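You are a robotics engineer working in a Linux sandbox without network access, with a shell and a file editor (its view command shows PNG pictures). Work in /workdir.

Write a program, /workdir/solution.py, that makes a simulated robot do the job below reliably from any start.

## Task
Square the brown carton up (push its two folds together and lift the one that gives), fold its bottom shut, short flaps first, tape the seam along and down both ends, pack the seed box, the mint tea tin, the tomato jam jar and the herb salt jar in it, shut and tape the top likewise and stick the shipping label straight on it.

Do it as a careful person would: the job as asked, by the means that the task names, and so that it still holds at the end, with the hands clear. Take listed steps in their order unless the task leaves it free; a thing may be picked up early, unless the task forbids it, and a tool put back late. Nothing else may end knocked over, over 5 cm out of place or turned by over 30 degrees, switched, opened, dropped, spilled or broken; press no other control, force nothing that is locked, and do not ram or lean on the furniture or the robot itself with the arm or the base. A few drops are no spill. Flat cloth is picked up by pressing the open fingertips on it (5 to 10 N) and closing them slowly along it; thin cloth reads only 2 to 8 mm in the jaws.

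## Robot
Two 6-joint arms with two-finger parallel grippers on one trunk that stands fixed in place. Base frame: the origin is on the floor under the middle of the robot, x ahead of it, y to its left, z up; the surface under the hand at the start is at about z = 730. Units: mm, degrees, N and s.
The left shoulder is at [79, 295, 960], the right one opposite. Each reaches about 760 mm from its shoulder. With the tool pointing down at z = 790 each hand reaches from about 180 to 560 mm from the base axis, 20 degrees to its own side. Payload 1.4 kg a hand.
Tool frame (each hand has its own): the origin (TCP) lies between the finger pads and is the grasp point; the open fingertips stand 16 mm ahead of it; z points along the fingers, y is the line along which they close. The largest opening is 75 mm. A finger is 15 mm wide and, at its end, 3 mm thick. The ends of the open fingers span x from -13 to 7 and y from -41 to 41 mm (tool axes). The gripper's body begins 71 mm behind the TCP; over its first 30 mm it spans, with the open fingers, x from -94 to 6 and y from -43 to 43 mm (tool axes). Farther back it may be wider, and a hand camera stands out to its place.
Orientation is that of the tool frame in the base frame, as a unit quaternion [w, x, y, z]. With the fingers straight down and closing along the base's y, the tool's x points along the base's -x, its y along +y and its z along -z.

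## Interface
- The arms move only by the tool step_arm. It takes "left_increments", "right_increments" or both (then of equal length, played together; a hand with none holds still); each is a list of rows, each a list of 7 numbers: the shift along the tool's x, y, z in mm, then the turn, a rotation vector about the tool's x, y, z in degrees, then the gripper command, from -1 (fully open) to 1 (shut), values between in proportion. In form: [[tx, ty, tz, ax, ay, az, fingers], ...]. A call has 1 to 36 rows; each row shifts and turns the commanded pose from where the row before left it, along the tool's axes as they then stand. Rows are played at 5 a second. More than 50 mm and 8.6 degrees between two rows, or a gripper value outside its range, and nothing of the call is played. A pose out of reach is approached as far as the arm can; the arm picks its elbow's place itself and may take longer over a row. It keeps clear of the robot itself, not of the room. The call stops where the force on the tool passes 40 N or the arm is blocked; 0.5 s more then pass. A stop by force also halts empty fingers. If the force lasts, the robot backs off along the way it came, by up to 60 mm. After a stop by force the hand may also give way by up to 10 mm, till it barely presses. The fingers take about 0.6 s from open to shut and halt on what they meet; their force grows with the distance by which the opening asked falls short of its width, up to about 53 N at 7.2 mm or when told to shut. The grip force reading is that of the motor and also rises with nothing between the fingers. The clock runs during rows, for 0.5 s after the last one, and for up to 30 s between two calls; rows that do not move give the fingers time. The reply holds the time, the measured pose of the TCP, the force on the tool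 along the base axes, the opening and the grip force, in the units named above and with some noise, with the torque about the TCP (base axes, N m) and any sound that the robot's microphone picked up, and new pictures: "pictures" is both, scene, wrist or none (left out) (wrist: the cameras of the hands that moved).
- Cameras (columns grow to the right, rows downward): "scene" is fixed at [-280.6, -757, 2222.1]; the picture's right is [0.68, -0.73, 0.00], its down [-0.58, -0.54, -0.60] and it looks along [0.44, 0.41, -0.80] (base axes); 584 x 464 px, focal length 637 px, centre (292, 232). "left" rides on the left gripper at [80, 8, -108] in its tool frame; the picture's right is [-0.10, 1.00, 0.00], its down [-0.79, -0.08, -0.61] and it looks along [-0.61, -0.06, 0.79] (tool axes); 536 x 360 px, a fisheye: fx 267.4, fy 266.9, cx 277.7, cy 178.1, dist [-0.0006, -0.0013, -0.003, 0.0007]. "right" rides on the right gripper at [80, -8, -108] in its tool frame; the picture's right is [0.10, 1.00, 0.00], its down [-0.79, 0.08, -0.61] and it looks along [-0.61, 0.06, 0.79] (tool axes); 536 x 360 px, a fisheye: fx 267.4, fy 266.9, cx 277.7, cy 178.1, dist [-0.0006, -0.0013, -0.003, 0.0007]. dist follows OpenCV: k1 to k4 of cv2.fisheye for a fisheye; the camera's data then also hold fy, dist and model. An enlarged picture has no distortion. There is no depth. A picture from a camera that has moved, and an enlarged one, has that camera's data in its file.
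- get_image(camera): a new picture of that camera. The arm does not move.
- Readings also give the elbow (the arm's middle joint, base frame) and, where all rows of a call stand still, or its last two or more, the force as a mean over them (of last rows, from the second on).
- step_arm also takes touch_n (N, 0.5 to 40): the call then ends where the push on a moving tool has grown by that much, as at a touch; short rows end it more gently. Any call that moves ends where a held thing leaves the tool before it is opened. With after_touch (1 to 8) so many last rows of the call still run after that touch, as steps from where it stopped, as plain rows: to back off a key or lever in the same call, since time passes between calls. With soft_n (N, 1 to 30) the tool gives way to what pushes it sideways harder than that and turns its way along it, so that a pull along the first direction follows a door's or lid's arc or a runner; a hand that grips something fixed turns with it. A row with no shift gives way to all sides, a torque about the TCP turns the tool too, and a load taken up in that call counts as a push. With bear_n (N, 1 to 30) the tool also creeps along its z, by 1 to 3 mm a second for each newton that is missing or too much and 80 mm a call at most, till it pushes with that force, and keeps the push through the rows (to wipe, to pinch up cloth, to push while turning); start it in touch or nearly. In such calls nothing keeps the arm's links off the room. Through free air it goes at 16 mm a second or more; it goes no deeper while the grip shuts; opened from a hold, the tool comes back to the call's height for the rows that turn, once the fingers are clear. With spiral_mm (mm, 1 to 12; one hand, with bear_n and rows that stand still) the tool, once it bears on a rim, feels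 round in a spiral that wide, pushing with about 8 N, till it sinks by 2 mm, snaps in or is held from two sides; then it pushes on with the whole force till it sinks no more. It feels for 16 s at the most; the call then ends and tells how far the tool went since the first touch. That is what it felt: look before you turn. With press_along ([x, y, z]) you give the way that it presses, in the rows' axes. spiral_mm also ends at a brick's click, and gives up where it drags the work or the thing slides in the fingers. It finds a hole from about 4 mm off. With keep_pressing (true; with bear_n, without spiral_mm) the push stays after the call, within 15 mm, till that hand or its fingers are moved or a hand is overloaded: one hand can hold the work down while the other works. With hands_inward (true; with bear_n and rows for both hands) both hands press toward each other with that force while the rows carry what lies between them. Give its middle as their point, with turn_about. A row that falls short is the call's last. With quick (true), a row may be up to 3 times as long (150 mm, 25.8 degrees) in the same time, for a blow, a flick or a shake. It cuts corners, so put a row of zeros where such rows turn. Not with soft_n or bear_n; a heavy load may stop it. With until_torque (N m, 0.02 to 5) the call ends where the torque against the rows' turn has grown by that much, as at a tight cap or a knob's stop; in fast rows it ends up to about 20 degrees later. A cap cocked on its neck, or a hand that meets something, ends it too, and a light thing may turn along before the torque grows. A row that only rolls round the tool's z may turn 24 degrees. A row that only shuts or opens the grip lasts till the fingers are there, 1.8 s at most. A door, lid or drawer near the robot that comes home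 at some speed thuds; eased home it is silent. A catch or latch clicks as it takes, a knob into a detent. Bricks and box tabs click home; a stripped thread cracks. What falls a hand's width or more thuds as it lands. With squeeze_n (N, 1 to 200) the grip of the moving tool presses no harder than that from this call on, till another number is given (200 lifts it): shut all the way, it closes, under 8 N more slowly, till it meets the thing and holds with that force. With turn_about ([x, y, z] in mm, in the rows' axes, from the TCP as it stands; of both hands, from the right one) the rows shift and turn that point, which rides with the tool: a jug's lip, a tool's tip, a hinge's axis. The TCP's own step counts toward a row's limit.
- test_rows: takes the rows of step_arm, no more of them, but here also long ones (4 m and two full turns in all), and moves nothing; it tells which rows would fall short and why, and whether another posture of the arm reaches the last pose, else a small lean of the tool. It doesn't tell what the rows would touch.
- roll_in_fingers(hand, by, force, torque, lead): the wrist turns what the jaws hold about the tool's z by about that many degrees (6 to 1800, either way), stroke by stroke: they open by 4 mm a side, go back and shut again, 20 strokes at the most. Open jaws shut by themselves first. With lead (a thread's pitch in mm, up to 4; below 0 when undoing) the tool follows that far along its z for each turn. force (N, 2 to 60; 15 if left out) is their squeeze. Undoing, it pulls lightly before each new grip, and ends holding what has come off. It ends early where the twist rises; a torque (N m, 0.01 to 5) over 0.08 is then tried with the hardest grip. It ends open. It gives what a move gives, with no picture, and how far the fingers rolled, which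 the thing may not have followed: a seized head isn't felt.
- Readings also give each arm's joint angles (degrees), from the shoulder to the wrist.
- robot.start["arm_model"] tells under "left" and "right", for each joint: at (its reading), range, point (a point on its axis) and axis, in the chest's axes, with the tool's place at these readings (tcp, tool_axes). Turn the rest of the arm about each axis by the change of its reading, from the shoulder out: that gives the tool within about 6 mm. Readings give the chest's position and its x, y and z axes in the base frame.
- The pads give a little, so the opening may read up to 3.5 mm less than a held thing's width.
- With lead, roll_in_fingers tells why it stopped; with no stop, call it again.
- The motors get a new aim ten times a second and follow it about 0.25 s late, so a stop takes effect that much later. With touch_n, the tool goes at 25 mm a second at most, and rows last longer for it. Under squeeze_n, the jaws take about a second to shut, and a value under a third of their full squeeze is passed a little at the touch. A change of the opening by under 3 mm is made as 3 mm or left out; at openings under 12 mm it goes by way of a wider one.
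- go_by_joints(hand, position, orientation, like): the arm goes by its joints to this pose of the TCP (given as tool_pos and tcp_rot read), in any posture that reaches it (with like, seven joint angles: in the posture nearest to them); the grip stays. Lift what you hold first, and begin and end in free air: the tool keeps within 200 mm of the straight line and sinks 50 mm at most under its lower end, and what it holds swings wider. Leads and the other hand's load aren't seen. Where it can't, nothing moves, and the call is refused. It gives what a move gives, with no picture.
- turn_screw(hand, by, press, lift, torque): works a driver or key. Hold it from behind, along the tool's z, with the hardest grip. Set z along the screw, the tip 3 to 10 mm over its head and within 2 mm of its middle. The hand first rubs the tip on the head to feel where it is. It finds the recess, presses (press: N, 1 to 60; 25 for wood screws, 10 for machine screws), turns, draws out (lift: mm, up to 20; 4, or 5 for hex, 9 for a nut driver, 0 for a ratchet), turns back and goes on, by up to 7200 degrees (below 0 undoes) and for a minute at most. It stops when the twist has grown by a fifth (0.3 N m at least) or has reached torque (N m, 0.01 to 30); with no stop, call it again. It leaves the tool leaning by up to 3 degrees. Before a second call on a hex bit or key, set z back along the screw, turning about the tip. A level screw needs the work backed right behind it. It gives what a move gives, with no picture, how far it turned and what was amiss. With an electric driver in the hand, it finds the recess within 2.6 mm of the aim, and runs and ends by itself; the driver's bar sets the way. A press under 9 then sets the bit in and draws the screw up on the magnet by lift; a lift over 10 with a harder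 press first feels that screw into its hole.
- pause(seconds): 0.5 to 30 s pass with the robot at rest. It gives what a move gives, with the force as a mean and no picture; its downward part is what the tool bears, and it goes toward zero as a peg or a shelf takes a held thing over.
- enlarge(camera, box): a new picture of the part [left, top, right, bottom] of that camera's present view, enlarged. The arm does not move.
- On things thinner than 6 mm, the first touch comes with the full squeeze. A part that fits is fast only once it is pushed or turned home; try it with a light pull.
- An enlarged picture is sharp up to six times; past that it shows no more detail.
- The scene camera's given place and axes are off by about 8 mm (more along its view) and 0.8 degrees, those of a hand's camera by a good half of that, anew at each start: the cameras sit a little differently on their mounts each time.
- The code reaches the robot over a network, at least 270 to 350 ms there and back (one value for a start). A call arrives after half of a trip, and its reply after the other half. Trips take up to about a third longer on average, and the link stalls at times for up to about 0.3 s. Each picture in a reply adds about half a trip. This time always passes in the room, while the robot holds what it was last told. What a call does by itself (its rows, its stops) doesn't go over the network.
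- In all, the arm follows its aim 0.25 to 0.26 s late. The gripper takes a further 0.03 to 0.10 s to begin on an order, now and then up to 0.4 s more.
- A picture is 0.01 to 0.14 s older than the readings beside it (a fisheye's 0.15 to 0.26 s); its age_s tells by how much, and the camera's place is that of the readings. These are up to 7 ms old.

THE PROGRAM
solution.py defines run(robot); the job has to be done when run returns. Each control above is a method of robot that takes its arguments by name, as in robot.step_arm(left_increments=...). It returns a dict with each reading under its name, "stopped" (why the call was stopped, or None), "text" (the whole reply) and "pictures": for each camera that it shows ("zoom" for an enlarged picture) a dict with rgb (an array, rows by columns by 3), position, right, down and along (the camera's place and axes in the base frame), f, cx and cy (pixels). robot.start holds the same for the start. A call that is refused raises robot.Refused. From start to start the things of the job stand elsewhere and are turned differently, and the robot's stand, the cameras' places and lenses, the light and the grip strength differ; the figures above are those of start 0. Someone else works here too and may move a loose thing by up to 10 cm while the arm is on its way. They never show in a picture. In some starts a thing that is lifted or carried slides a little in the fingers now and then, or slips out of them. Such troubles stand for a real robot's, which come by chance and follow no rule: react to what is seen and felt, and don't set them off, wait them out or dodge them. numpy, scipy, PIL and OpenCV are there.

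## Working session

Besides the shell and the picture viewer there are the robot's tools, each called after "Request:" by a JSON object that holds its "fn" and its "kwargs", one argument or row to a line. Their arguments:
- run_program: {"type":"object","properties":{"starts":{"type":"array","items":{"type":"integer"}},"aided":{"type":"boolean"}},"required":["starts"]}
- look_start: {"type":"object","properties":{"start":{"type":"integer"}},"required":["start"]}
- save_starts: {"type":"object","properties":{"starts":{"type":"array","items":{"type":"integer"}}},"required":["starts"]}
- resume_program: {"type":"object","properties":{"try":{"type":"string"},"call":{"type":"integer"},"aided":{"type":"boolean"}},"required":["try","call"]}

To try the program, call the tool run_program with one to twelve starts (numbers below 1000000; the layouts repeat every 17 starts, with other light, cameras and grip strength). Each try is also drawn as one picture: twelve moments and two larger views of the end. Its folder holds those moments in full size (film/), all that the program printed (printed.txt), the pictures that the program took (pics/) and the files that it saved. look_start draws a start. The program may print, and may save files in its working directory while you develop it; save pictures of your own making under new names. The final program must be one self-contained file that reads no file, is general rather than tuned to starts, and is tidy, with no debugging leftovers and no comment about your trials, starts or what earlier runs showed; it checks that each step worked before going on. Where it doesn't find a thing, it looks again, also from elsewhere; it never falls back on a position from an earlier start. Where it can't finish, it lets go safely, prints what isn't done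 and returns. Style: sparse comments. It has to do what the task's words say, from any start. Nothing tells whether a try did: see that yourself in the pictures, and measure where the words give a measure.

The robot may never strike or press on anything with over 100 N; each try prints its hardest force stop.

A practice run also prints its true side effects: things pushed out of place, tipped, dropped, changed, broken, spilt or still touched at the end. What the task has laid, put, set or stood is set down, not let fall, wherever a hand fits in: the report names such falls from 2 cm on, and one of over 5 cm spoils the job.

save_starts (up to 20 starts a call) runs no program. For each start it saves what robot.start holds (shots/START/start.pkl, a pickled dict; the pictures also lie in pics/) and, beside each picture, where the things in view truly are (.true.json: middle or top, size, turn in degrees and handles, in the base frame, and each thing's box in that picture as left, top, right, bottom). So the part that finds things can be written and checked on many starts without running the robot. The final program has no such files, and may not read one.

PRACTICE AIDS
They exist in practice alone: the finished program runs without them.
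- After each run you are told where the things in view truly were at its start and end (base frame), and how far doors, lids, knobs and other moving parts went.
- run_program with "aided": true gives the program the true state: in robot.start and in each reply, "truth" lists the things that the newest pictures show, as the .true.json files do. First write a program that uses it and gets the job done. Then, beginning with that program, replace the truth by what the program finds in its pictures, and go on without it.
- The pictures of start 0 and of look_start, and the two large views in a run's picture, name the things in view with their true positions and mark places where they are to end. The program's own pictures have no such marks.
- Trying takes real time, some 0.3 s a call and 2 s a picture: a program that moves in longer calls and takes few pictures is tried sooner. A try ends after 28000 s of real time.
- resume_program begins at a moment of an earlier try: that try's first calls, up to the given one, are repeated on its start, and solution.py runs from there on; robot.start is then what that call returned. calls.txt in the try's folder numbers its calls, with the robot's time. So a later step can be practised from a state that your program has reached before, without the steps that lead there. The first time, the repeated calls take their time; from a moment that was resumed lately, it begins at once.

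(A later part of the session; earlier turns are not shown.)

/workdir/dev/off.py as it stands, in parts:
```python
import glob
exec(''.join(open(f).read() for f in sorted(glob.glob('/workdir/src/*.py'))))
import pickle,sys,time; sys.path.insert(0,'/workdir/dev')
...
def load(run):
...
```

```bash
cd /workdir; cat src/f_poses.py; cat src/g_plan.py
```

```text
# ---------------------------------------------------------------- how the hands meet the carton

# What one hand has to reach in a step: aims(frame, option) for one of the options.
Reach = namedtuple('Reach', 'hand aims options opening carried beside', defaults=((0,), 0, EMPTY, None))


def tip_on_flat(C, hand, force=0, drag=(0, 0), up=0, tilt=20):
    s = SIDE[hand]
    spot = apply(C, (0, -80 + 135 * s, (9, 12)[s < 0] + up))
    bearing = np.degrees(np.arctan2(spot[1] - 300 * s, spot[0] - 60))
    return touch(pose(), spot, pointing(bearing, tilt), vec(7, 0, 16), (*drag, -force))


def tip_at_fold(C, hand, y, z, tilt, force=(0, 0), lean=10):
    s = SIDE[hand]
    return touch(C, (0, y, z), rot(X, -s * tilt) @ rot(Y, -lean) @ DOWN, vec(4, -3 * s, 16), (0, *force))


def tips_at_folds(C, left_up, right_up, force, left_tilt, right_tilt):
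    """Both tips on the folds, with the walls that meet on the table raised by the angles."""
    left = vec(-121 + 2 * LONG * cos(left_up), 2 * LONG * sin(left_up))
    right = vec(-121 - 2 * WIDE * cos(right_up), 2 * WIDE * sin(right_up))
    push = unit(right - left) * force
    under = (3 + left_up / 5) * min(left_up / 12, 1) - 1
    return (tip_at_fold(C, 'left', left[0] - 2, left[1] - under, left_tilt, push),
            tip_at_fold(C, 'right', right[0] - 3 * sin(right_up), right[1] - 3 - 7 * sin(right_up), right_tilt, -push))


OPENING = ((12, 0, 22, 33, 8), (10, 10, 20, 30, 12), (5, 22, 17, 22, 20), (0, 32, 14, 15, 25), (0, 45, 10, 15, 25), (0, 60, 6, 18, 25))
OVERFOLD = ((0, 73, 5, 25, 15), (12, 72, 6, 32, 15), (25, 70, 6, 38, 15), (30, 80, 6, 42, 12), (33, 90, 6, 45, 10), (35, 98, 5, 50, 10), (36, 105, 5, 52, 10))
UNFOLD = ((33, 90, 4, 48, 10), (25, 85, 4, 42, 10), (15, 85, 3, 42, 10), (6, 85, 2, 40, 10), (0, 82, 0, 36, 10), (0, 65, 0, 36, 10))

# Standing the tube up: its angle, the share of the way, the hand's roll and the lift.
RAISING = ((0, 0, 28, 0), (10, 0, 28, 0), (20, 0.02, 28, 0), (30, 0.07, 30, 8), (40, 0.25, 45, 15), (50, 0.51, 60, 18),
           (60, 0.78, 72, 22), (70, 1, 80, 25), (72, 1, 80, 6))
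LOWERING = ((80, 1, 80, 3), (90, 1, 80, 3))


def slanted(slant, back):
    along = vec(cos(slant), -sin(slant), 0)
    return pose(-back * along, axes(along, np.cross(Z, along)))


def raising_entry(C, slant, back=0):
    return C @ pose((-117, 25, 2 * WIDE + 1.5 * CARD), rot(Y, 28)) @ slanted(slant, back)


def raising_grip(start, end, angle, way, roll, up, slant, back=0):
    """The left hand on the upper bottom flap; start and end are the frames of the lying and the standing tube."""
    foot = blend(start @ pose((HIGH + FLAP, 0, 0)), end @ pose((-71, 0, 0)), way)
    hinge = rot(Y, angle) @ (-2 * HIGH - FLAP, 25, 2 * WIDE + 1.5 * CARD) + up * Z
    return foot @ pose(hinge, rot(Y, roll)) @ pose(-66 * X) @ slanted(slant, back)


def side_grip(C, hand, x, z, turn, out=0, force=0):
    """A fingertip's corner on an end wall, which may swing about it."""
    s = SIDE[hand]
    R = rot(Y, turn) @ rot(X, -s * (45 if s > 0 else 32)) @ rot(Y, -25) @ DOWN
    return touch(C, (x, s * (LONG + CARD + out), z), R, vec(7, -3 * s, 16), (0, -s * force, 0))


TURNS = {'left': (0, -12, 12, -24), 'right': (-8, -20, 4, -32)}


# The following frames lie on the carton's axis, at the height of the long flaps' creases.

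def short_push(C, hand, angle, turn, force=0):
    """Both open fingertips on a short flap."""
    s, radius = SIDE[hand], np.interp(angle, (90, 120), (62, 54))
    normal = vec(0, s * cos(angle), sin(angle))
    R = rot(normal, turn) @ pointing(-90 * s, np.interp(angle, (60, 90, 120), (44, 42, 38)))
    spot = vec(0, s * (LONG - radius * sin(angle)), radius * cos(angle) - CARD) + CARD * normal
    return touch(C, spot, R, min((vec(-8, 0, 16), vec(7, 0, 16)), key=lambda edge: R @ edge @ normal), -force * normal)


def long_pinch(C, side, angle, tilt, back=0, up=0):
    """The left hand on the end of the back flap (side 1) or of the front flap (side -1)."""
    fold = rot(Y, -side * angle)
    R = fold @ pointing(-90, tilt)
    return touch(C, vec(side * WIDE, 80, up) + fold @ (side * CARD / 2, 0, 47) - back * R[:, 2], R, vec(7, 0, 16))


def truing_pinch(C, hand, square, tilt, up=0, flap=0):
    """The left hand on the back flap or the right hand on the front flap of the skewed carton."""
    s, R = SIDE[hand], pointing(-90 * SIDE[hand], tilt)
    spot = s * vec(WIDE * sin(square) + CARD / 2 - 66 * sin(flap), 48 - WIDE * cos(square), 0) + (66 * cos(flap) + up) * Z
    return touch(C, spot, R, vec(0, 0, 0))


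def iron(C, z):
    """The right hand's tip on one short flap and its heel on the other."""
    return touch(C, (-24, 0, z), pointing(88, 39, 180), vec(-52, 0, -22))


def back_press(C, azimuth, z, force=0):
    return touch(C, (30, -25, z), pointing(azimuth, 29, 180), vec(-8, 0, 16), (0, 0, -force))


def spread(C, hand, tilt, x, up=0, force=0):
    """A fingertip inside the back flap (left hand) or the front flap (right hand)."""
    s = SIDE[hand]
    return touch(C, (s * x, 5 * s, 58 + up), pointing(-90 * s, tilt), TIP, (s * force, 0, 0))


def bridge(C, z, tilt, force=0):
    """The left hand's open fingers on both long flaps."""
    return touch(C, (0, 70, CARD + z), pointing(-90, tilt), vec(7, 0, 16), (0, 0, -force))


def corner_pin(C, z, way, force=0):
    return touch(C, (56, 75, CARD + z), pointing(*way, -90), TIP, (0, 0, -force))


GUN_GRIP = pose((-48, -17, 27), rot(Z, 180) @ DOWN)


def roller_at(C, y, z, slope, force=(0, 0), grip=GUN_GRIP):
    """The gun in the plane of the seam, its roller's middle at y and z over the top; at slope 90 it points down."""
    G = C @ pose((0, y, CARD + z), rot(X, slope - 90) @ axes(-X, -Z)) @ pose(-ROLLER)
    return Aim(G @ grip, C[:3, :3] @ (0, *force), apply(inv(grip), ROLLER))


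def label_pinch(F, tilt, x=0, z=0):
    """F is the label's frame, on its face."""
    return F @ pose((x - 54, 0, z + 2), pointing(0, tilt, 90))


def label_seat(C, side):
    return C @ pose((41.5 * side, 0, CARD), rot(Z, -90))


def label_press(F, x, up, force=0):
    return touch(F, (x, 0, up), pointing(0, 50), vec(7, 0, 16), (0, 0, -force))


def holding(hand, *grips):
    return Reach(hand, lambda C, turn: [side_grip(C, hand, x, z, turn, *k) for x, z in grips for k in ((30,), (0, 11))], TURNS[hand])


SLANTS = (60, 68, 52, 76)
SQUARED = pose((-2, -28, 0))  # how the wall on the table moves while the carton is opened
PIVOTS = (((-50, -62), (-40, -31), (-15, 4), (-5, 14), (-5, -48)), ((-27, -98), (-15, -66), (0, -43), (0, -87)))

SLIDING = [Reach(h, lambda C, tilt, h=h: [tip_on_flat(C, h, 8, tilt=tilt), tip_on_flat(C, h, up=60, tilt=tilt)], (20, 28)) for h in SIDE]
TAKING_UP = Reach('left', lambda C, slant: [raising_entry(C, slant, 70), raising_entry(C, slant), raising_grip(C, C, *RAISING[3], slant)], SLANTS, 75)
PUTTING_DOWN = Reach('left', lambda C, slant: [raising_grip(shifted(C, -ON_FLAPS * Z), shifted(C, -ON_FLAPS * Z), *k, slant) for k in (RAISING[-2], LOWERING[-1])], SLANTS, 45)
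TRUING = {h: Reach(h, lambda C, tilt, h=h: [truing_pinch(C, h, a, tilt, b) for a, b in ((80, 38), (106, 0), (92, 38))], tilts, 40)
          for h, tilts in (('left', (60, 68, 52)), ('right', (35, 45, 25)))}
SHORT_FLAPS = {h: Reach(h, lambda C, turn, h=h: [short_push(C, h, a, turn, 3 * (a > 0)) for a in (-18, 30, 80, 115)], (0, 8, -8, 16, -16, 24), 40) for h in SIDE}
PINCHING = {s: Reach('left', lambda C, tilt, s=s: [long_pinch(C, s, a, tilt, b) for a, b in ((-4, 50), (0, 0), (45, 0), (78, 0), (78, 45))], (75, 82, 68, 88), 10) for s in (1, -1)}
IRONING = Reach('right', lambda C, azimuth: [iron(C, 100), iron(C, -8), back_press(C, azimuth, 80), back_press(C, azimuth, CARD, 10)], (100, 95, 88))
SPREADING = {h: Reach(h, lambda C, tilt, h=h: [spread(C, h, tilt, 55, 45), spread(C, h, tilt, 92, 0, 3)], tilts) for h, tilts in (('left', (48, 55, 40)), ('right', (25, 35, 15)))}
BRIDGING = Reach('left', lambda C, tilt: [bridge(C, 70, tilt), bridge(C, 0, tilt, 21)], (32, 40, 48, 24), 75)
ROLLING = Reach('right', lambda C, _: [roller_at(C, *k) for k in ((130, -58, 39, (-5, -1)), (135, 12, 39, (0, -4)), (160, -40, 54), (-170, -40, 120),
                                                               (-130, -55, 120, (6, 0)), (-100, 12, 85, (0, -9)))], (0,), 22, balls_at(inv(GUN_GRIP), GUN_BALLS))
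PINNING = Reach('left', lambda C, way: [corner_pin(C, 2, way, 14), corner_pin(C, 40, way)], ((-140, 54), (-130, 56), (-137, 60), (-125, 58)), beside=ROLLING)
SEATING = Reach('left', lambda C, o: [label_pinch(label_seat(C, o[0]), o[1], *k) for k in ((18, 90), (0, 2), (-45, 30))] + [label_press(label_seat(C, o[0]), x, 0, 8) for x in (-45, 45)],
                list(itertools.product((-1, 1), (63, 68, 58))), 10)
CARRYING = {h: holding(h, (0, -34)) for h in SIDE}
TURNING = {h: holding(h, PIVOTS[0][0], PIVOTS[0][3], PIVOTS[1][0]) for h in SIDE}

# What a step asks of the carton's place: the hands' reach, the room on the table and how far it may stand over the edge.
Task = namedtuple('Task', 'reaches yaws xs ys overhang', defaults=((-84, 84), (-119, 119), -8))
SQUARING = Task([
    Reach('left', lambda C, slant: TAKING_UP.aims(C @ SQUARED, slant), SLANTS, 75),
    Reach('left', lambda C, _: [tip_at_fold(C, 'left', 100, 0, 8, (0, -5)), tip_at_fold(C, 'left', 104, 45, 33, (-46, -5))] + [tips_at_folds(C, *k)[0] for k in (OVERFOLD[0], OVERFOLD[-1], UNFOLD[-1])]),
    Reach('right', lambda C, _: [tip_at_fold(C, 'right', -283, 0, 8), tip_at_fold(C, 'right', -283, 0, 8, (32, -12))] + [tips_at_folds(C, *k)[1] for k in (OPENING[3], OVERFOLD[-1])]),
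], (0, -8, 8, 16), (-131, 131), (-275, 115), 30)
FOLDING = Task([*PINCHING.values(), IRONING, *SHORT_FLAPS.values(), *CARRYING.values()], (0, -8, 8))
STANDING_UP = FOLDING._replace(reaches=FOLDING.reaches + [PUTTING_DOWN, *TRUING.values()])
TAPING = Task([ROLLING, PINNING, BRIDGING, *CARRYING.values()], (36, 31, 41, 26))
TURNING_OVER = Task([*TURNING.values(), *CARRYING.values()], (0, -8, 8, 16), (-135, 115), overhang=30)
LABELLING = Task([SEATING, *CARRYING.values()], (30, 20, 10, 0))
OPENING_OUT = Task([*SPREADING.values(), *CARRYING.values()], (0, -8, 8, 16))


# ---------------------------------------------------------------- where to work

AMPLE, ENOUGH = 8.0, 3.0  # degrees from the joints' limits, or half the mm from other things


def footprint(task, place):
    spots = grid(np.linspace(*task.xs, 9), np.linspace(*task.ys, 13), [15])
    return np.c_[apply(frame(*place), spots), np.zeros(len(spots))]


def distance(a, b):
    return np.linalg.norm((np.subtract(a[:3], b[:3])) * (1, 1, 2))


class Planning(Looking):
    top = LYING

    def filled_by(self, reach, C, option):
        arm = self.arms[reach.hand]
        return np.vstack([arm.balls(arm.joints_for(aim)[0], reach.opening, reach.carried) for aim in reach.aims(C, option)])

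    def ease(self, reach, C, parts=(), floor=-np.inf):
        """How well a hand reaches its aims, with the best of the options, and that option."""
        arm, best = self.arms[reach.hand], (floor, None)
        other = self.filled_by(reach.beside, C, 0) if reach.beside else None
        for option in reach.options:
            least = AMPLE
            for aim in reach.aims(C, option):
                q, margin = arm.joints_for(aim)
                least = min(least, margin)
                if least > best[0]:
                    balls = arm.balls(q, reach.opening, reach.carried)
                    least = min(least, clearance(balls, [*parts, *BODY]) / 2, spacing(balls, other) / 2 if reach.beside else least)
                if least <= best[0]:
                    break
            best = max(best, (least, option), key=lambda b: b[0])
            if least == AMPLE:
                break
        return best if best[1] is not None else (-np.inf, None)

    def option(self, reach, C):
        return self.ease(reach, C, self.obstacles('carton'))[1]

    def suited(self, task, top, place, parts, floor=-np.inf):
        ground = footprint(task, place)
        least = min(AMPLE, clearance(ground, parts) / 2, ENOUGH + (ground[:, 0].min() + task.overhang - self.edge) / 2)
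        for reach in task.reaches:
            if least > floor:
                least = min(least, self.ease(reach, frame(*place, TABLE + top), parts, floor)[0])
        return least

    def place_for(self, task, top, here, parts, enough=ENOUGH):
        """The present place if it suits the task enough, else the nearest that suits it well."""
        if self.suited(task, top, here[:3], parts, enough - 1) >= enough:
            return vec(*here[:3])
        best = -np.inf, None
        for place in sorted(grid(range(305, 541, 15), range(-270, 1, 15), task.yaws), key=lambda p: distance(p, here)):
            cost = distance(place, here) / 45
            if AMPLE - cost > best[0]:
                best = max(best, (self.suited(task, top, place, parts, best[0] + cost) - cost, place), key=lambda b: b[0])
        return best[1]

    def sweep(self, task, top, place, parts):
        """Spheres that fill what the carton and the arms take up in a task."""
        C = frame(*place, TABLE + top)
        return np.vstack([footprint(task, place)] + [self.filled_by(r, C, self.ease(r, C, parts)[1]) for r in task.reaches])

    def fixtures(self, task):
        return self.obstacles('carton', *ITEMS, *['gun'] * (task is TAPING))

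    def work_room(self):
        """Plan where the carton is to be in each step, as if the items were not there."""
        here, self.plan, balls = self.known['carton'].place, {}, []
        for task, top in ((SQUARING, LYING), (STANDING_UP, ON_FLAPS), (TAPING, ON_FLAPS), (TURNING_OVER, ON_FLAPS), (OPENING_OUT, ON_BOTTOM), (PACKING, ON_BOTTOM), (FOLDING, ON_BOTTOM), (TAPING, ON_BOTTOM)):
            place = self.place_for(task, top, here, self.fixtures(task), ENOUGH if task is SQUARING else np.inf)
            balls += [self.sweep(task, top, place, self.fixtures(task)), footprint(task, (here + place) / 2)]
            self.plan[id(task), top] = place
            here = planar(frame(*place) @ SQUARED) if task is SQUARING else place
        balls = np.vstack(balls)
        return balls[balls[:, 2] - balls[:, 3] < TABLE + 110]

    def locate(self, *states, hands=()):
        """Find the carton again; the states (stance, values) are those in which it may be, the likeliest first."""
        self.things['carton'] = carton_at(*states[0])
        points, empty = corners_of(self.things['carton']), [h for h in ('right', 'left') if not len(self.arms[h].carried)]
        self.park(*empty[::-1], clear_of=points)
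        views, spare, starts = self.glance(points), empty * 2, states
        for hand in hands:
            views += self.look(hand, points, 1, (300, 420))
        while True:
            fits = [(stance, fit(partial(carton_at, stance), v, views, (20, 20, 8, 1 + v[3] / 18, 6, 3, 6, 3)[:len(v)])) for stance, v in starts]
            stance, found = max(fits, key=lambda f: f[1].quality * f[1].points)
            if found.quality > 0.68 and (found.doubt[:3] < (2, 2, 1.5)).all() or not spare:
                break
            views += self.look(spare.pop(0), points, 1, (320, 450))
            starts = [(stance, found.values)] + [(s, np.r_[place, v[3:]]) for s, v in states for place in likely_places(
                placed(carton_at(s, np.r_[0, 0, 0, v[3:]]), pose(-TABLE * Z)), views, around(v, 120, 15), v[2] + np.arange(-32, 33, 8), 2)]
        if found.quality < 0.45:
            raise Trouble('the carton is not as it should be')
        self.top, self.box, self.things['carton'] = stance, found.values, carton_at(stance, found.values)
        return self.box

    def locate_standing(self, place, *stages, hands=()):
        guesses = [np.r_[place[:3], 90, flaps] for flaps in stages] or [np.r_[place[:3], self.box[3:]]]
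        return self.locate(*((self.top, g) for g in guesses), hands=hands)

    def locate_lying(self, place, *squares, hands=()):
        return self.locate(*((LYING, np.r_[place[:3], s]) for s in squares), hands=hands)

    def crease_frame(self):
        return frame(*self.box[:3], TABLE + self.top)
```

```bash
cd /workdir; cat src/c_vision.py; cat src/e_look.py
```

```text
# ---------------------------------------------------------------- pictures

# Hue (degrees), saturation and brightness, once the table is made white.
COLOURS = {
    'plain': ((-180, 180), (0, 0.24), (0.33, 9)),
    'card': ((14, 44), (0.27, 1), (0.1, 9)),
    'yellow': ((36, 70), (0.3, 1), (0.2, 9)),
    'gold': ((32, 70), (0.25, 1), (0.12, 9)),
    'red': ((-25, 14), (0.4, 1), (0.1, 9)),
    'green': ((58, 150), (0.25, 1), (0.1, 9)),
    'blue': ((-170, -110), (0.3, 1), (0.08, 9)),
    'tape': ((14, 42), (0.6, 1), (0.15, 9)),
    'dark': ((-180, 180), (0, 0.6), (0, 0.48)),
    'white': ((-180, 180), (0, 0.24), (0.62, 9)),
}


class View:
    """One picture with its camera; a hand's camera follows the calibration of its arm."""

    def __init__(self, picture, arm=None, robot_balls=(), correction=pose()):
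        self.T = correction @ pose(picture['position'], axes(np.asarray(picture['along']), np.asarray(picture['right'])))
        self.f, self.centre = vec(picture['f'], picture.get('fy', picture['f'])), vec(picture['cx'], picture['cy']) - 0.5
        self.lens = np.r_[picture['dist'][::-1], 1] if picture.get('model') == 'fisheye' else None
        self.arm, self.rgb, self.maps = arm, np.asarray(picture['rgb'], np.float32), {}
        if arm:
            self.q = arm.solve(self.T @ inv(arm.mount))[0]
            self.sag = arm.sag(self.q)
            self.follow()
        self.seen = self.unhidden(robot_balls)
        self.balance()

    def follow(self):
        self.T = self.arm.true(self.q, self.sag) @ self.arm.camera

    def project(self, points):
        q = apply(inv(self.T), points)
        if self.lens is None:
            return q[..., :2] / np.maximum(q[..., 2:], 1e-3) * self.f + self.centre
        r = np.maximum(np.linalg.norm(q[..., :2], axis=-1, keepdims=True), 1e-9)
        angle = np.minimum(np.arctan2(r, q[..., 2:]), 1.6)
        return q[..., :2] / r * angle * np.polyval(self.lens, angle ** 2) * self.f + self.centre

    def on_level(self, pixels, z):
        m = (pixels - self.centre) / self.f
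        r = angle = np.maximum(np.linalg.norm(m, axis=-1, keepdims=True), 1e-9)
        if self.lens is None:
            angle = np.arctan(r)
        else:
            for _ in range(3):
                angle = r / np.polyval(self.lens, angle ** 2)
        ray = np.concatenate([m / r * np.sin(angle), np.cos(angle)], -1) @ self.T[:3, :3].T
        return self.T[:3, 3] + ray * (z - self.T[2, 3]) / np.minimum(ray[..., 2:], -1e-3)

    def unhidden(self, balls):
        height, width = self.rgb.shape[:2]
        seen = np.ones((height, width), np.float32)
        if self.lens is not None:
            v, u = np.mgrid[:height, :width]
            seen[(np.hypot(u - self.centre[0], v - self.centre[1]) > self.f[0] * 0.98)] = 0
        for ball in balls:
            away = np.linalg.norm(ball[:3] - self.T[:3, 3])
            if away > 2 * ball[3] and (ball[:3] - self.T[:3, 3]) @ self.T[:3, 2] > 0.1 * away:
                radius = self.f[0] * np.arcsin(ball[3] / away) * 1.15 + 3
                cv2.circle(seen, self.project(ball[:3]).astype(int).tolist(), int(radius), 0, -1)
        if self.lens is None:
            for part in BODY:
                corners = part.corners()
                corners[:, 2] = corners[:, 2].clip(800, self.T[2, 3] - 300)
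                cv2.fillConvexPoly(seen, cv2.convexHull(self.project(corners).clip(-2e4, 2e4).astype(np.int32)), 0)
        return seen

    def balance(self):
        v, u = np.mgrid[:self.rgb.shape[0]:4, :self.rgb.shape[1]:4]
        spot, colour = self.on_level(np.stack([u, v], -1), TABLE), self.rgb[::4, ::4]
        table = (abs(spot[..., 0] - 550) < 350) & (abs(spot[..., 1] + 150) < 550) & (self.seen[::4, ::4] > 0)
        colour = colour[table] if table.sum() > 200 else colour.reshape(-1, 3)
        least = colour.min(1)
        white = np.median(colour[least >= 0.85 * np.percentile(least, 97)], 0)
        self.image = cv2.GaussianBlur(self.rgb, (0, 0), 0.6) / np.maximum(white, 1)
        self.hsv = cv2.cvtColor(self.image.astype(np.float32), cv2.COLOR_RGB2HSV)
        self.hsv[..., 0] = wrap(self.hsv[..., 0])

    def map(self, colour):
        """1 where the picture has one of the named colours."""
        if colour not in self.maps:
            found = [cv2.inRange(self.hsv, *map(tuple, np.transpose(COLOURS[c]).astype(float))) for c in colour.split()]
            self.maps[colour] = (np.max(found, 0) > 0) * self.seen
        return self.maps[colour]

    @staticmethod
    def sample(image, pixels):
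        flat = pixels.reshape(-1, 2).astype(np.float32)
        padded = np.resize(flat, (len(flat) // 1000 + 1, 1000, 2))
        values = cv2.remap(image, padded, None, cv2.INTER_LINEAR).reshape(-1, *image.shape[2:])
        return values[:len(flat)].reshape(*pixels.shape[:-1], *image.shape[2:])

    def sees(self, points, image=None):
        near = self.arm is None or np.linalg.norm(points - self.T[:3, 3], axis=-1) < 620
        return self.sample(self.seen if image is None else image, self.project(points)) * near

    def shows(self, colour, points):
        return self.sees(points, self.map(colour)), self.sees(points)


def share(views, colour, points):
    """For each point, the share of the views that see it in which it has the colour; nan if none does."""
    hits, seen = np.sum([v.shows(colour, points) for v in views], 0)
    return np.where(seen > 0.5, hits / np.maximum(seen, 0.5), np.nan)


def contour(parts, view, step):
    """Points on the outline of the parts as the view sees it: part index, point in that part, outward direction."""
    eye, found = view.T[:3, 3], []
    for index, part in enumerate(parts):
        normals, offsets = part.planes
        facing, n = normals @ eye > offsets, len(part.outline)
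        low, high = (np.c_[part.outline, np.full(n, z)] for z in (part.z0, part.z1))
        local_eye, middle = apply(inv(part.T), eye), (low + high).mean(0) / 2
        for i in range(n):
            j = (i + 1) % n
            for a, b, neighbour in ((low[i], low[j], n), (high[i], high[j], n + 1), (low[j], high[j], j)):
                length = np.linalg.norm(b - a)
                if facing[i] != facing[neighbour] and length > 4:
                    out = unit(np.cross(b - a, a - local_eye))
                    out = part.T[:3, :3] @ out * np.sign(out @ (a - middle))
                    count = int(length / step) + 1
                    found += [(index, *(a + (b - a) * (k + 0.5) / count), *out) for k in range(count)]
    found = np.array(found).reshape(-1, 7)
    index, local, out = found[:, 0].astype(int), found[:, 1:4], found[:, 4:]
    points = points_on(parts, index, local)
    beside = points + out * np.linalg.norm(points - eye, axis=1, keepdims=True) * 3 / view.f[0]
    keep = view.sees(beside) * view.sees(2 * points - beside) > 0.9
    for part, ray in itertools.product(parts, (beside - eye, points + 0.2 * out - eye)):
        keep &= ~part.blocks(eye, eye + 4 * ray)
    return index[keep], local[keep], out[keep]


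def points_on(parts, index, local):
    T = np.array([p.T for p in parts])[index]
    return np.einsum('nij,nj->ni', T[:, :3, :3], local) + T[:, :3, 3]


class Edges:
    """Where a view shows the outline of the parts, sought up to so many mm to either side."""

    def __init__(self, parts, view, reach, step, around='plain'):
        self.view = view
        index, local, out = contour(parts, view, step)
        points = points_on(parts, index, local)
        pixels = view.project(points)
        along = view.project(points + np.cross(out, unit(points - view.T[:3, 3]))) - pixels
        normal = unit(along[:, ::-1] * (-1, 1))
        scale = ((view.project(points + out) - pixels) * normal).sum(1)
        normal, scale = normal * np.sign(scale)[:, None], abs(scale)
        limit = np.maximum(reach * scale, 3)
        s = np.arange(-int(limit.max(initial=3)) - 4, int(limit.max(initial=3)) + 4.1, 0.5)
        line = pixels[:, None] + s[:, None] * normal[:, None]
        inside, colours = np.zeros(line.shape[:2]), np.array([parts[i].colour for i in index])
        for colour in set(colours):
            inside[colours == colour] = view.sample(view.map(colour), line[colours == colour])
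        outside = view.sample(view.map(around), line)
        window = lambda a, shifts: sum(a[:, 8 + k:len(s) - 8 + k] for k in shifts) / len(shifts)
        score = window(inside, range(-6, -1)) * window(outside, range(2, 7)) * (abs(s[8:-8]) <= limit[:, None])
        good = score.max(1, initial=0) > 0.6
        at = s[8:-8][(np.where(score > 0.6, score - 0.3 * abs(s[8:-8]) / limit[:, None], -9)).argmax(1)]
        for _ in range(2):
            across = view.sample(view.image, pixels[:, None] + (at[:, None] + np.arange(-3.5, 3.6, 0.5))[..., None] * normal[:, None])
            inner, outer = across[:, :3].mean(1, keepdims=True), across[:, -3:].mean(1, keepdims=True)
            mix = ((across[:, 3:-3] - outer) * (inner - outer)).sum(2) / np.maximum(((inner - outer) ** 2).sum(2), 1e-4)
            at = at + mix.clip(0, 1).sum(1) * 0.5 - 2.25
        beyond = len(s) // 2 + 5
        self.tried = (good | (inside[:, beyond] + outside[:, beyond] > 0.5)).sum()
        self.index, self.local, self.normal, self.scale = index[good], local[good], normal[good], scale[good]
        self.pixels = (pixels + at[:, None] * normal)[good]

    def errors(self, parts):
        return ((self.view.project(points_on(parts, self.index, self.local)) - self.pixels) * self.normal).sum(1)


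Fit = namedtuple('Fit', 'values quality points doubt')


def fit(shape, guess, views, slack, reach=(25, 12, 5), step=10, around='plain', start=None):
    """Lay the outline of shape(values) on the views; quality is the share of it that they confirm."""
    guess, slack = np.array(guess, float), np.array(slack, float)
    values = guess if start is None else np.array(start, float)
    for r in reach:
        edges = [Edges(shape(values), v, r, step, around) for v in views]

        def misfit(v):
            parts, k = shape(v), max(r / 4, 1)
            errors = np.concatenate([e.errors(parts) / np.hypot(1, e.scale) for e in edges])
            return np.r_[np.sign(errors) * k * np.sqrt(np.log1p((errors / k) ** 2)), k * (v - guess) / slack]

        result = least_squares(misfit, values, max_nfev=10, x_scale=slack)
        values = result.x
    close = sum((abs(e.errors(shape(values))) < 1 + 2.5 * e.scale).sum() for e in edges)
    doubt = np.sqrt(np.diag(np.linalg.inv(result.jac.T @ result.jac / 9 + np.diag(slack ** -2))))
    return Fit(values, close / max(sum(e.tried for e in edges), 1), close, doubt)


def filled(parts, views, spots, yaw):
    """How well the views show each part's colour inside it, with the parts set at the spots."""
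    shares = []
    for p in parts:
        middle = p.outline.mean(0)
        inner = [middle + k * (c - middle) for c in p.outline[::max(len(p.outline) // 4, 1)] for k in (0.45, 0.8)]
        inner = apply(pose(R=rot(Z, yaw)) @ p.T, np.c_[inner, np.resize(np.linspace(p.z0, p.z1, 5)[1:4], len(inner))])
        shares.append(np.nan_to_num(share(views, p.colour, spots[:, None] + inner), nan=0.3).mean(1))
    return np.mean(np.sqrt(shares), 0) ** 2


def likely_places(parts, views, spots, yaws, count=3, apart=25):
    """Where (x, y, yaw) on the table the views show the parts' colours inside them and bare table around."""
    hull = cv2.convexHull(corners_of(parts)[:, :2].astype(np.float32))[:, 0]
    ring = [a + t * (b - a) for a, b in zip(hull, np.roll(hull, -1, 0)) for t in np.arange(0, 1, 40 / np.linalg.norm(b - a))]
    ring = np.c_[ring + unit(ring - hull.mean(0)) * 14, np.zeros(len(ring))][::max(len(ring) // 16, 1)]
    found, places = [], []
    for yaw in yaws:
        score = filled(parts, views, spots, yaw)
        top = np.argsort(-score)[:max(len(spots) // 5, 40)]
        bare = np.nan_to_num(share(views, 'plain', spots[top, None] + ring @ rot(Z, yaw).T), nan=0.4).mean(1)
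        found += [(s, *spot[:2], yaw) for s, spot in zip(score[top] * (1 + bare), spots[top])]
    for _, *place in sorted(found, reverse=True):
        if all(np.linalg.norm(np.subtract(place, p)) > apart for p in places):
            places.append(vec(*place))
            if len(places) == count:
                break
    return places


# ---------------------------------------------------------------- calibration

PEAKS = np.array([(5.5, -39, 15.2), (5.5, 39, 15.2)])


def fingertips(views):
    """Where a hand's pictures show the peaks of its open fingers."""
    found = [[], []]
    for view, k in itertools.product(views, (0, 1)):
        u, v = view.project(apply(view.T @ inv(view.arm.mount), PEAKS[k])).astype(int)
        patch = cv2.resize(view.rgb[v - 26:v + 44, u - 26:u + 27], None, fx=4, fy=4, interpolation=cv2.INTER_CUBIC).max(2)
        dark = patch < (np.percentile(patch, 6) + np.percentile(patch[:40], 50)) / 2
        blobs = cv2.connectedComponents(dark.astype(np.uint8))[1]
        rows, columns = np.nonzero(blobs == np.bincount(blobs[-1], dark[-1]).argmax())
        if rows.min() > 8:
            found[k].append((vec(columns[rows < rows.min() + 8].mean(), rows.min()) + 0.5) / 4 - 26.5 + (u, v))
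    return np.array([np.median(f, 0) if f else (np.nan, np.nan) for f in found])


def calibrate(arms, views, shape, guess):
    """Find the errors of both arms, and the place of a thing of known shape, from the hands' views of it."""
    spread = np.tile(np.repeat((4, 0.5, 1.2, 2.2, 5, 0.35), 3), 2)
    own = [[v for v in views if v.arm is arm] for arm in arms]
    peaks = [fingertips(v) for v in own]

    def use(values):
        for k, arm in enumerate(arms):
            arm.set_errors(values[18 * k:18 * k + 18])
        for view in views:
            view.follow()
        return shape(values[36:])

    def misfit(values):
        parts = use(values)
        tips = [v.project(apply(v.T @ inv(v.arm.camera), PEAKS)) - p for (v, *_), p in zip(own, peaks)]
        return np.r_[np.concatenate([e.errors(parts) for e in edges]) * 0.4, np.nan_to_num(tips).ravel() * 0.6, values[:36] / spread / 2]

    values = np.r_[np.zeros(36), guess]
    for reach in (45, 25, 12, 6, 4, 3):
        parts = use(values)
        edges = [Edges(parts, view, reach, 10) for view in views]
        values = least_squares(misfit, values, loss='soft_l1', f_scale=max(reach / 25, 0.25), max_nfev=8, x_scale='jac').x
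    parts = use(values)
    close = sum((abs(e.errors(parts)) < 2).sum() for e in edges)
    return Fit(values[36:], close / max(sum(e.tried for e in edges), 1), close, None)


# ---------------------------------------------------------------- looking

# A thing's shape as it rests, its place (x, y, yaw) and how sure that is.
Seen = namedtuple('Seen', 'parts place score')
NOTHING = Seen(None, None, 0)


def around(place, radius, step=12):
    offsets = np.arange(-radius, radius + 1, step)
    return grid(place[0] + offsets, place[1] + offsets)


def facing(views, parts):
    return [v for v in views if v.sees(corners_of(parts)).any()]


def examine(parts, place, views, slack=(20, 20, 25)):
    """Fit a loose thing near the place."""
    views = facing(views, at(parts)(place))
    if not views:
        return NOTHING
    found = fit(at(parts), place, views, slack, (18, 8, 4), 6)
    colours = filled(parts, views, vec(*found.values[:2], TABLE)[None], found.values[2])[0]
    return Seen(parts, found.values, np.sqrt(found.quality * colours) * min(found.points / 25, 1))


def find_label(views, spots):
    best = NOTHING
    top = [block((-20, 55), (-36, 36), (74, 75), 'white')] + [block(*sides, (74, 75), 'dark') for sides in (((-20, 80), (42, 54)), ((-20, 80), (-54, -42)), ((62, 80), (-50, 50)))]
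    for place in likely_places(top, views, spots, range(-90, 91, 15), 5, 15):
        found = fit(at(LABEL), place, facing(views, at(LABEL)(place)) or views, (15, 15, 12), (18, 8, 3), 6, 'dark')
        best = max(best, Seen(LABEL + FEEDER, found.values, found.quality * min(found.points / 40, 1)), key=lambda s: s.score)
    return best


class Looking(Motion):
    def __init__(self, robot):
        super().__init__(robot)
        self.dice, self.known, self.blank = np.random.default_rng(0), {}, {}
        self.correction, self.edge = pose(), 130
        pictures = robot.start['pictures']
        for h, arm in self.arms.items():
            arm.mount = arm.camera = inv(arm.read) @ View(pictures[h]).T
            self.blank[h] = View(pictures[h], arm, arm.balls_now())
        self.scene = View(pictures['scene'])

    def view(self, camera, picture=None):
        picture = picture or self.robot.get_image(camera=camera)['pictures'][camera]
        return View(picture, self.arms.get(camera), np.vstack([arm.balls_now() for arm in self.arms.values()]), self.correction if camera == 'scene' else pose())

    def overview(self, points):
        """The scene camera's view of the points, enlarged."""
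        size = vec(*self.scene.rgb.shape[1::-1])
        pixels = self.scene.project(points).clip(0, size)
        half = size * np.clip((np.ptp(pixels, axis=0) / size).max() / 2 + 0.05, 0.12, 0.5)
        middle = ((pixels.min(0) + pixels.max(0)) / 2).clip(half, size - half)
        if half[0] > 0.42 * size[0]:
            return self.view('scene')
        return self.view('scene', self.robot.enlarge(camera='scene', box=np.r_[middle - half, middle + half].astype(int).tolist())['pictures']['zoom'])

    def glance(self, points, hands=SIDE):
        """Pictures of the points from where the cameras are now."""
        views = [self.overview(points)]
        for h in hands:
            blank = self.blank[h]
            blank.T = self.arms[h].now() @ self.arms[h].camera
            if blank.sees(points).mean() > 0.2:
                views.append(self.view(h))
        return views

    def park(self, *hands, clear_of=None):
        """Take the hands back, if possible out of the scene camera's sight of the given points."""
        for h in hands:
            arm = self.arms[h]
            here = arm.solve(arm.cmd)[0]

            def cost(q):
                if clear_of is None:
                    return abs(q[0] + 12)
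                balls, rays = arm.balls(q), unit(clear_of - self.scene.T[:3, 3])
                miss = np.linalg.norm(np.cross(balls[:, None, :3] - self.scene.T[:3, 3], rays), axis=2) - balls[:, 3:]
                return (miss.min(0) < 15).mean() + abs(q[0] + 12) / 700

            q = min((vec(turn, -12, 100, 75, 90, 0) for turn in (-12, -35, -60, -85, -110)), key=cost)
            if abs(here - q).max() > 3:
                self.travel(h, arm.true(q), hold=2 * (clear_of is not None))

    def viewpoints(self, hand, points, distance):
        """Free postures from which the hand's camera sees some of the points, and which it sees."""
        arm, blank, middle = self.arms[hand], self.blank[hand], points.mean(0)
        parts, other = self.obstacles(), self.arms[OTHER[hand]].balls_now()
        bearing = np.degrees(np.arctan2(*(middle - arm.base[:3, 3])[1::-1]))
        found = []
        for _ in range(1500):
            turn, tilt, roll, u, v, away = self.dice.uniform((-75, -15, -115, -0.5, -0.5, distance[0]), (75, 65, 115, 0.5, 0.1, distance[1]))
            T = pose(R=pointing(bearing + turn, tilt, roll))
            ray = (T @ arm.mount)[:3, :3] @ unit((u, v, 1))
            T = shifted(T, middle - ray * away - (T @ arm.mount)[:3, 3])
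            q, margin = arm.joints_for(T)
            if ray[2] < -0.5 and margin > 6 and self.room(hand, q, parts, other) > 35:
                blank.T = T @ arm.mount
                sees = blank.sees(points) > 0.9
                for part in parts:
                    sees &= (part.distance(points) < 0) | ~part.blocks(blank.T[:3, 3], points)
                found.append((q, sees))
                if len(found) == 120:
                    break
        return found

    def look(self, hand, points, count=1, distance=(240, 380), variety=0.15):
        """Pictures of the points from several sides."""
        arm, options = self.arms[hand], self.viewpoints(hand, points, distance)
        here, chosen, wanted = arm.solve(arm.cmd)[0], [], np.ones(len(points))

        def worth(option):
            q, sees = option
            new = min([np.linalg.norm(q - c) for c in chosen], default=0)
            return (sees * wanted).sum() / wanted.sum() + variety * new / 100 - 0.1 * np.linalg.norm(q - here) / 100 * (not chosen)

        for _ in range(min(count, len(options))):
            q, sees = max(options, key=worth)
            options = [o for o in options if o[0] is not q]
            chosen.append(q)
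            wanted *= np.where(sees, 0.6, 1)
        views = []
        while chosen:
            here = chosen.pop(int(np.argmin([abs(q - here).max() for q in chosen])))
            self.travel(hand, arm.true(here), hold=2)
            views.append(self.view(hand))
        return views

    def note(self, name, seen):
        self.known[name], self.things[name] = seen, at(seen.parts)(seen.place)
        return frame(*seen.place)

    def vacant(self, spots, name, room=10):
        """Those of the spots that lie on the table and are not taken by another thing."""
        free = spots[:, 0] > self.edge
        for part in self.obstacles(name, 'beyond'):
            free &= part.distance(spots + 8 * Z) > room
        return spots[free]

    def search(self, name, views, spots, fallen=False):
        spots = self.vacant(spots, name)
        if name == 'label':
            return find_label(views, spots)
        upright = GUN if name == 'gun' else ITEMS[name]
        shapes = [(upright, {'gun': range(0, 360, 15), SEED: range(0, 180, 20), TIN: range(0, 90, 22)}.get(name, [0]))]
        shapes += [(resting(upright, R), range(0, 360, 18)) for R in FALLEN[name] if fallen]
        found = [examine(parts, place, views) for parts, yaws in shapes for place in likely_places(parts, views, spots, yaws, 4)]
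        return max(found, key=lambda seen: seen.score, default=NOTHING)

    def whole_table(self):
        return grid(np.arange(self.edge + 15, self.edge + 480, 14), np.arange(-760, 480, 14))

    def seek(self, name, views=(), fallen=False):
        """Find a thing anywhere on the table, with more pictures if need be."""
        views, strips = list(views), [('left', 330), ('left', 60), ('right', -200), ('right', -520)]
        expected = self.known[name].place[1] if name in self.known else -520 if name == 'gun' else 200
        strips = sorted(strips, key=lambda s: abs(s[1] - expected))
        best = self.search(name, views, self.whole_table(), fallen) if views else NOTHING
        for hand, y in strips:
            if best.score > 0.42:
                break
            self.park(OTHER[hand])
            views += self.look(hand, grid(self.edge + np.arange(40, 440, 60), y + np.arange(-150, 151, 60)), 2, (280, 420))
            best = self.search(name, views, self.whole_table(), fallen)
        if best.score < 0.3:
            raise Trouble(f'the {name} is nowhere to be seen')
        return self.note(name, best)

    def survey(self):
        """Find the flat carton, calibrate the arms and the scene camera on it and find what stands around it."""
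        first = [self.view(c, p) for c, p in self.robot.start['pictures'].items()]
        spots = grid(range(200, 620, 15), range(-360, 100, 15))
        for _ in range(3):
            guess = likely_places(FLAT, first, spots, range(-48, 49, 8))[0]
            self.things = {'all': [block((130, 1200), (-900, 900), (TABLE, 825)), block((guess[0] + 230, 1200), (-900, 200), (TABLE, 1100))]}
            rim = apply(frame(*guess), [p for p in grid(np.linspace(-130, 130, 5), np.linspace(-275, 115, 7), [15]) if max(abs(p[0]) / 130, abs(p[1] + 80) / 195) == 1])
            views = []
            for hand, ys, count in (('right', -np.arange(300, 560, 50), 1), ('left', np.arange(130, 500, 50), 2)):
                self.park(OTHER[hand], clear_of=rim)
                views += self.look(hand, rim, 6, (250, 400), 0.5)
                views += self.look(hand, grid(guess[0] + np.arange(-150, 220, 50), guess[1] + ys), count, (280, 420))
            self.park('left', clear_of=rim)
            first = [self.view('scene')]
            flat = calibrate([self.left, self.right], views, at(FLAT), likely_places(FLAT, views, spots, range(-48, 49, 8))[0])
            if flat.quality > 0.55:
                return self.take_stock(flat.values, views, first[0])
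        raise Trouble('the flat carton is nowhere to be seen')

    def take_stock(self, place, views, scene):
        self.things = {}
        C = self.note('carton', Seen(FLAT, place, 1))
        xs = np.arange(100, 450, 5)
        strip = grid(xs, range(-500, 300, 20))
        bare = np.where(np.min([p.distance(strip) for p in self.things['carton']], 0) > 25, share(views, 'plain', strip), np.nan)
        bare = np.ma.masked_invalid(bare.reshape(len(xs), -1)).mean(1).filled(0)
        self.edge = max(xs[np.cumsum(0.45 - bare).argmax()] + 3, 130)
        self.things['beyond'] = beyond(self.edge)
        spots = grid(self.edge + np.arange(48, 340, 16), np.arange(-100, 400, 16))
        ring = 48 * np.array([(cos(a), sin(a), 0) for a in range(0, 360, 45)])
        self.ground = spots[(np.nan_to_num(share(views, 'plain', spots[:, None] + ring)).min(1) > 0.45) | (spots[:, 1] < 220)]
        for name in ('gun', 'label', *ITEMS):
            self.seek(name, views)
        parts = [p for name in ('carton', 'gun', *ITEMS) for p in self.things[name]]
        moved = lambda v: C @ pose(v[:3], spin(v[3:])) @ inv(C)
        error = fit(lambda v: placed(parts, moved(v)), np.zeros(6), [scene], (15, 15, 12, 0.8, 0.8, 2), (45, 20, 10, 5), 6)
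        self.correction = inv(moved(error.values))
        self.scene.T = self.correction @ self.scene.T
        return error
```

```bash
cd /workdir; cat dev/build.sh; cat dev/wrap.py 2>/dev/null || ls dev; cat /tmp/sub.py; cat /tmp/t.py
```

```text
# build.sh [extra.py]: development build; 'final' builds the clean program
cd /workdir
if [ "$1" = final ]; then cat src/*.py > solution.py; else cat src/*.py dev/wrap.py $1 > solution.py; fi
python3 -m pyflakes solution.py 2>/dev/null | grep -v "redefinition\|imported but" ; python3 -c "import ast;ast.parse(open('solution.py').read())"

# ---- development wrapper
import pickle, time, sys, copy, traceback, io, glob
np.set_printoptions(precision=1, suppress=True, linewidth=200)
DBG = None
def dbg(*a):
    global DBG
    DBG = DBG or open('dbg.txt', 'w')
    print(*a, file=DBG, flush=True)
def I(v): return '(' + ','.join('%.0f' % x for x in np.ravel(v)) + ')'
class Log:
    def __init__(s, robot):
        s.r, s.start, s.Refused, s.L, s.truth, s.clock = robot, robot.start, robot.Refused, [], {}, 0
        s.note(robot.start)
    def note(s, r):
        s.clock = r.get('clock', s.clock)
        for t in r.get('truth', []): s.truth[t['name']] = {**t, 'n': len(s.L)}
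    def __getattr__(s, n):
        def f(**k):
            r = getattr(s.r, n)(**k); s.L.append((n, k, r)); s.note(r); return r
        return f
class Pk(pickle.Pickler):
    def persistent_id(s, o):
        if isinstance(o, Part): return ('Part', o.outline, o.z0, o.z1, o.colour, o.T)
        if isinstance(o, tuple) and hasattr(o, '_fields'): return (type(o).__name__, *o)
class Un(pickle.Unpickler):
    def persistent_load(s, p): return globals()[p[0]](*p[1:])
def state_of(j):
    d = {k: v for k, v in j.__dict__.items() if k not in ('robot', 'arms', 'left', 'right', 'blank', 'scene', 'reply', 'plan', 'measured', 'log') and not callable(v)}
    d['_arms'] = {h: dict(a.__dict__) for h, a in j.arms.items()}; d['_clock'] = j.reply['clock']; d['_scene'] = j.scene.T
    b = io.BytesIO()
    try: Pk(b).dump(d)
    except Exception as e: dbg('no snapshot', e)
    return b.getvalue()
def restore(j, b):
    d = Un(io.BytesIO(b)).load()
    for h, a in d.pop('_arms').items(): j.arms[h].__dict__.update(a)
    j.scene.T = d.pop('_scene'); j.__dict__.update(d)
def carton_truth(T):
    try:
        f, b, l = (T['brown carton' + n] for n in ('', ' back wall', ' left wall'))
        return I((vec(*f['centre']) + b['centre']) / 2) + ' front' + I(f['centre']) + ' yaw%.0f sq%.0f ' % (f['yaw'] + 90, l['now']) + I([t['now'] for n, t in sorted(T.items()) if 'flap' in n])
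    except Exception as e: return repr(e)
def instrument(j, g, shots=()):
    def where():
        return '<'.join(f'{f.name}:{f.lineno}' for f in traceback.extract_stack()[::-1] if f.filename.endswith('solution.py') and f.name not in ('play', 'move', 'both', 'where', 'wrapped', 'jaws', 'run', 'develop', '<lambda>', 'after_play', 'steps'))[:60]
    def hook(name, after):
        f = getattr(j, name)
        def wrapped(*a, **k):
            try: r = f(*a, **k)
            except Trouble as t:
                if name == 'play': dbg('!!', t); after_play(None, a, k)
                raise
            after(r, a, k); return r
        setattr(j, name, wrapped)
    def after_play(r, a, k):
        w = where(); t = j.reply['text']; extra = ' '.join(l[:90] for l in t.splitlines() if 'heard' in l or 'short by' in l)
        dbg(f'  {len(g.L)} t{g.clock:.0f} {w}', *[f'{h[0].upper()}{I(j.tip(h))} f{I(j.force(h))} w{j.width(h):.0f}' for h in a[0]], extra)
        if w.startswith('lay_tape') and 'right' in a[0]:
            dbg('        roller', I(apply(inv(j.crease_frame()), j.tip('right', apply(inv(j.grip), ROLLER))) - CARD * Z))
        if any(w.startswith(s + ':') for s in shots) and 'carton' in j.things:
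            j.overview(corners_of(j.things['carton'])); dbg('      pic', len(g.L), carton_truth(g.truth))
    def after_note(r, a, k):
        t = g.truth.get({'gun': 'red tape gun', 'label': 'shipping label', 'carton': 'brown carton'}.get(a[0], a[0]))
        dbg('NOTE', a[0], I(a[1].place), '%.2f' % a[1].score, t and f"true {I(t['centre'])} {t['yaw'] + 90:.0f}")
    hook('play', after_play); hook('note', after_note)
    hook('locate', lambda r, a, k: dbg('BOX', I(r), 'true', carton_truth(g.truth)))
    hook('place_for', lambda r, a, k: dbg('place_for', I(r)) if 'work_room' not in where() else 0)
    hook('option', lambda r, a, k: dbg('option', a[0].hand, r))
    hook('take_stock', lambda r, a, k: dbg('STOCK edge', j.edge, r))
    hook('transfer', lambda r, a, k: dbg('TRANSFER', r, a[0], a[1].hand, 'ease%.1f' % a[1].ease, a[1].tilt, I(a[1].pick), I(a[1].put)))
    def after_tape(r, a, k):
        if 'ends' in shots:
            for h in SIDE if j.top == ON_BOTTOM else ():
                end(h, (-70, 0))
    def end(h, zs):
        j.park(OTHER[h]); j.look(h, apply(j.crease_frame(), grid((-30, 30), [126 * SIDE[h]], zs)), 1, (230, 380)); dbg('      pic', len(g.L), 'end', h)
    hook('tape', after_tape)
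    hook('turn_over', lambda r, a, k: 'ends' in shots and end('right', (-100, -30)))
    global fit, calibrate
    fit0, cal0 = fit, calibrate
    def fit(*a, **k):
        r = fit0(*a, **k)
        if 'locate' in where()[:24]: dbg('    fit', I(r.values), 'q%.2f n%d' % (r.quality, r.points), r.doubt, len(a[2]))
        return r
    def calibrate(*a):
        r = cal0(*a); dbg('CAL', r[:3], *[x.errors for x in a[0]]); return r
def develop(robot, FROM=None, stop=None, shots=(), steps=None):
    g = Log(robot); snaps, first, t0 = [], 0, time.time()
    if FROM:
        start0 = pickle.load(open(f'/workdir/runs/{FROM}/start.pkl', 'rb')); real = g.start; g.start = start0; j = Job(g)
        old = pickle.load(open(f'/workdir/runs/{FROM}/snaps.pkl', 'rb'))
        first, _, _, b = min(old, key=lambda s: abs(s[2] - real['clock'])); restore(j, b); j.take(real)
    else:
        j = Job(g); start0 = robot.start
    pickle.dump(start0, open('start.pkl', 'wb'))
    instrument(j, g, shots)
    try:
        for k, (what, step) in list(enumerate(steps(j) if steps else j.steps()))[first:stop]:
            call = max([i + 1 for i, c in enumerate(g.L) if c[0] == 'step_arm'], default=0)
            snaps.append((k, call, j.reply['clock'], state_of(j))); dbg('=====', k, what, 'call', call)
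            print(k, what[:14], f'c{call} t{g.clock:.0f}', end=' | ')
            step()
        snaps.append((k + 1, len(g.L), j.reply['clock'], state_of(j))); print('END')
    except Exception:
        dbg(traceback.format_exc()); print(traceback.format_exc()[-420:])
    try:
        j.let_go()
    finally:
        pickle.dump(snaps, open('snaps.pkl', 'wb')); pickle.dump((g.start, g.L), open('log.pkl', 'wb')); print(f't{g.clock:.0f} real {time.time() - t0:.0f}')
def sub(f,a,b):
    f=f if '/' in f else __import__('glob').glob(f'/workdir/src/{f}_*.py')[0]
    s=open(f).read(); assert s.count(a)==1,(f,a,s.count(a)); open(f,'w').write(s.replace(a,b))

def cut(f,a,b,new):
    f=__import__('glob').glob(f'/workdir/src/{f}_*.py')[0]; s=open(f).read(); assert s.count(a)==1,a; i=s.index(a); k=s.index(b,i) if b else len(s); open(f,'w').write(s[:i]+new+s[k:])
def run(robot): develop(robot, shots=('ends','fold_long','lay_label','set_down'))
```

```bash
cd /workdir; cat dev/rep.py | head -40; cat > /tmp/b1.py <<'E'
import pickle,glob
src=''.join(open(f).read() for f in sorted(glob.glob('/workdir/src/*.py')))
exec(src)
np.set_printoptions(precision=0,suppress=True,linewidth=200)
out=pickle.load(open('/workdir/runs/065_start13/body.pkl','rb'))
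import collections
print(collections.Counter(t[:150] if 'short' not in t else 'short' for h,T,t in out).most_common(5))
for h,T,t in out[:12]: print(h,t[:330].replace('\n',' | '))
E
python3 /tmp/b1.py
```

```text
# offline access to a run: job(run, step) restores a snapshot; at(j, L, n) takes call n
__name__='x'
exec(open('/workdir/dev/off.py').read()); exec(open('/workdir/dev/wrap.py').read())
def job(run,step):
    r=R_(); r.start=pickle.load(open(f'/workdir/runs/{run}/start.pkl','rb')); j=Job(r); L=pickle.load(open(f'/workdir/runs/{run}/log.pkl','rb'))[1]
    restore(j,[s for s in pickle.load(open(f'/workdir/runs/{run}/snaps.pkl','rb')) if s[0]==step][0][3]); return j,L
def goto(j,L,n):
    for name,k,rep in L[:n]:
        if name=='step_arm':
            j.take(rep)
            for h in SIDE:
                if h+'_increments' in k: j.arms[h].opening=(1-k[h+'_increments'][-1][6])*37.5
def views_at(j,L,*ns):
    V=[]
    for n in ns:
        goto(j,L,n); (c,p),=L[n-1][2]['pictures'].items(); V.append(j.view('scene' if c=='zoom' else c,p))
    return V
[('every row is in reach', 64), ('short', 46)]
left every row is in reach
left left hand would fall short: row 2 (row 2: the arm would meet the robot's body; short by 16.0 mm and 0.0 degrees; no clear posture reaches the last pose from here)
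left every row is in reach
left every row is in reach
left every row is in reach
left left hand would fall short: row 2 (row 2: the arm would meet the robot's body; short by 6.0 mm and 0.0 degrees; no clear posture reaches the last pose from here; it does with the tool turned by [13.0, 8.0, 0.0] degrees about the base axes)
left left hand would fall short: row 1, 2 (row 1: the arm would meet the robot's body; short by 28.0 mm and 5.0 degrees; no clear posture reaches the last pose from here; it does with the tool turned by [-23.0, 11.0, -16.0] degrees about the base axes)
left every row is in reach
left left hand would fall short: row 1, 2 (row 1: the arm would meet the robot's body; short by 47.0 mm and 4.0 degrees; no clear posture reaches the last pose from here)
left every row is in reach
left left hand would fall short: row 2 (row 2: the arm would meet the robot's body; short by 10.0 mm and 0.0 degrees; no clear posture reaches the last pose from here; it does with the tool turned by [-3.0, 14.0, -5.0] degrees about the base axes)
left every row is in reach
```

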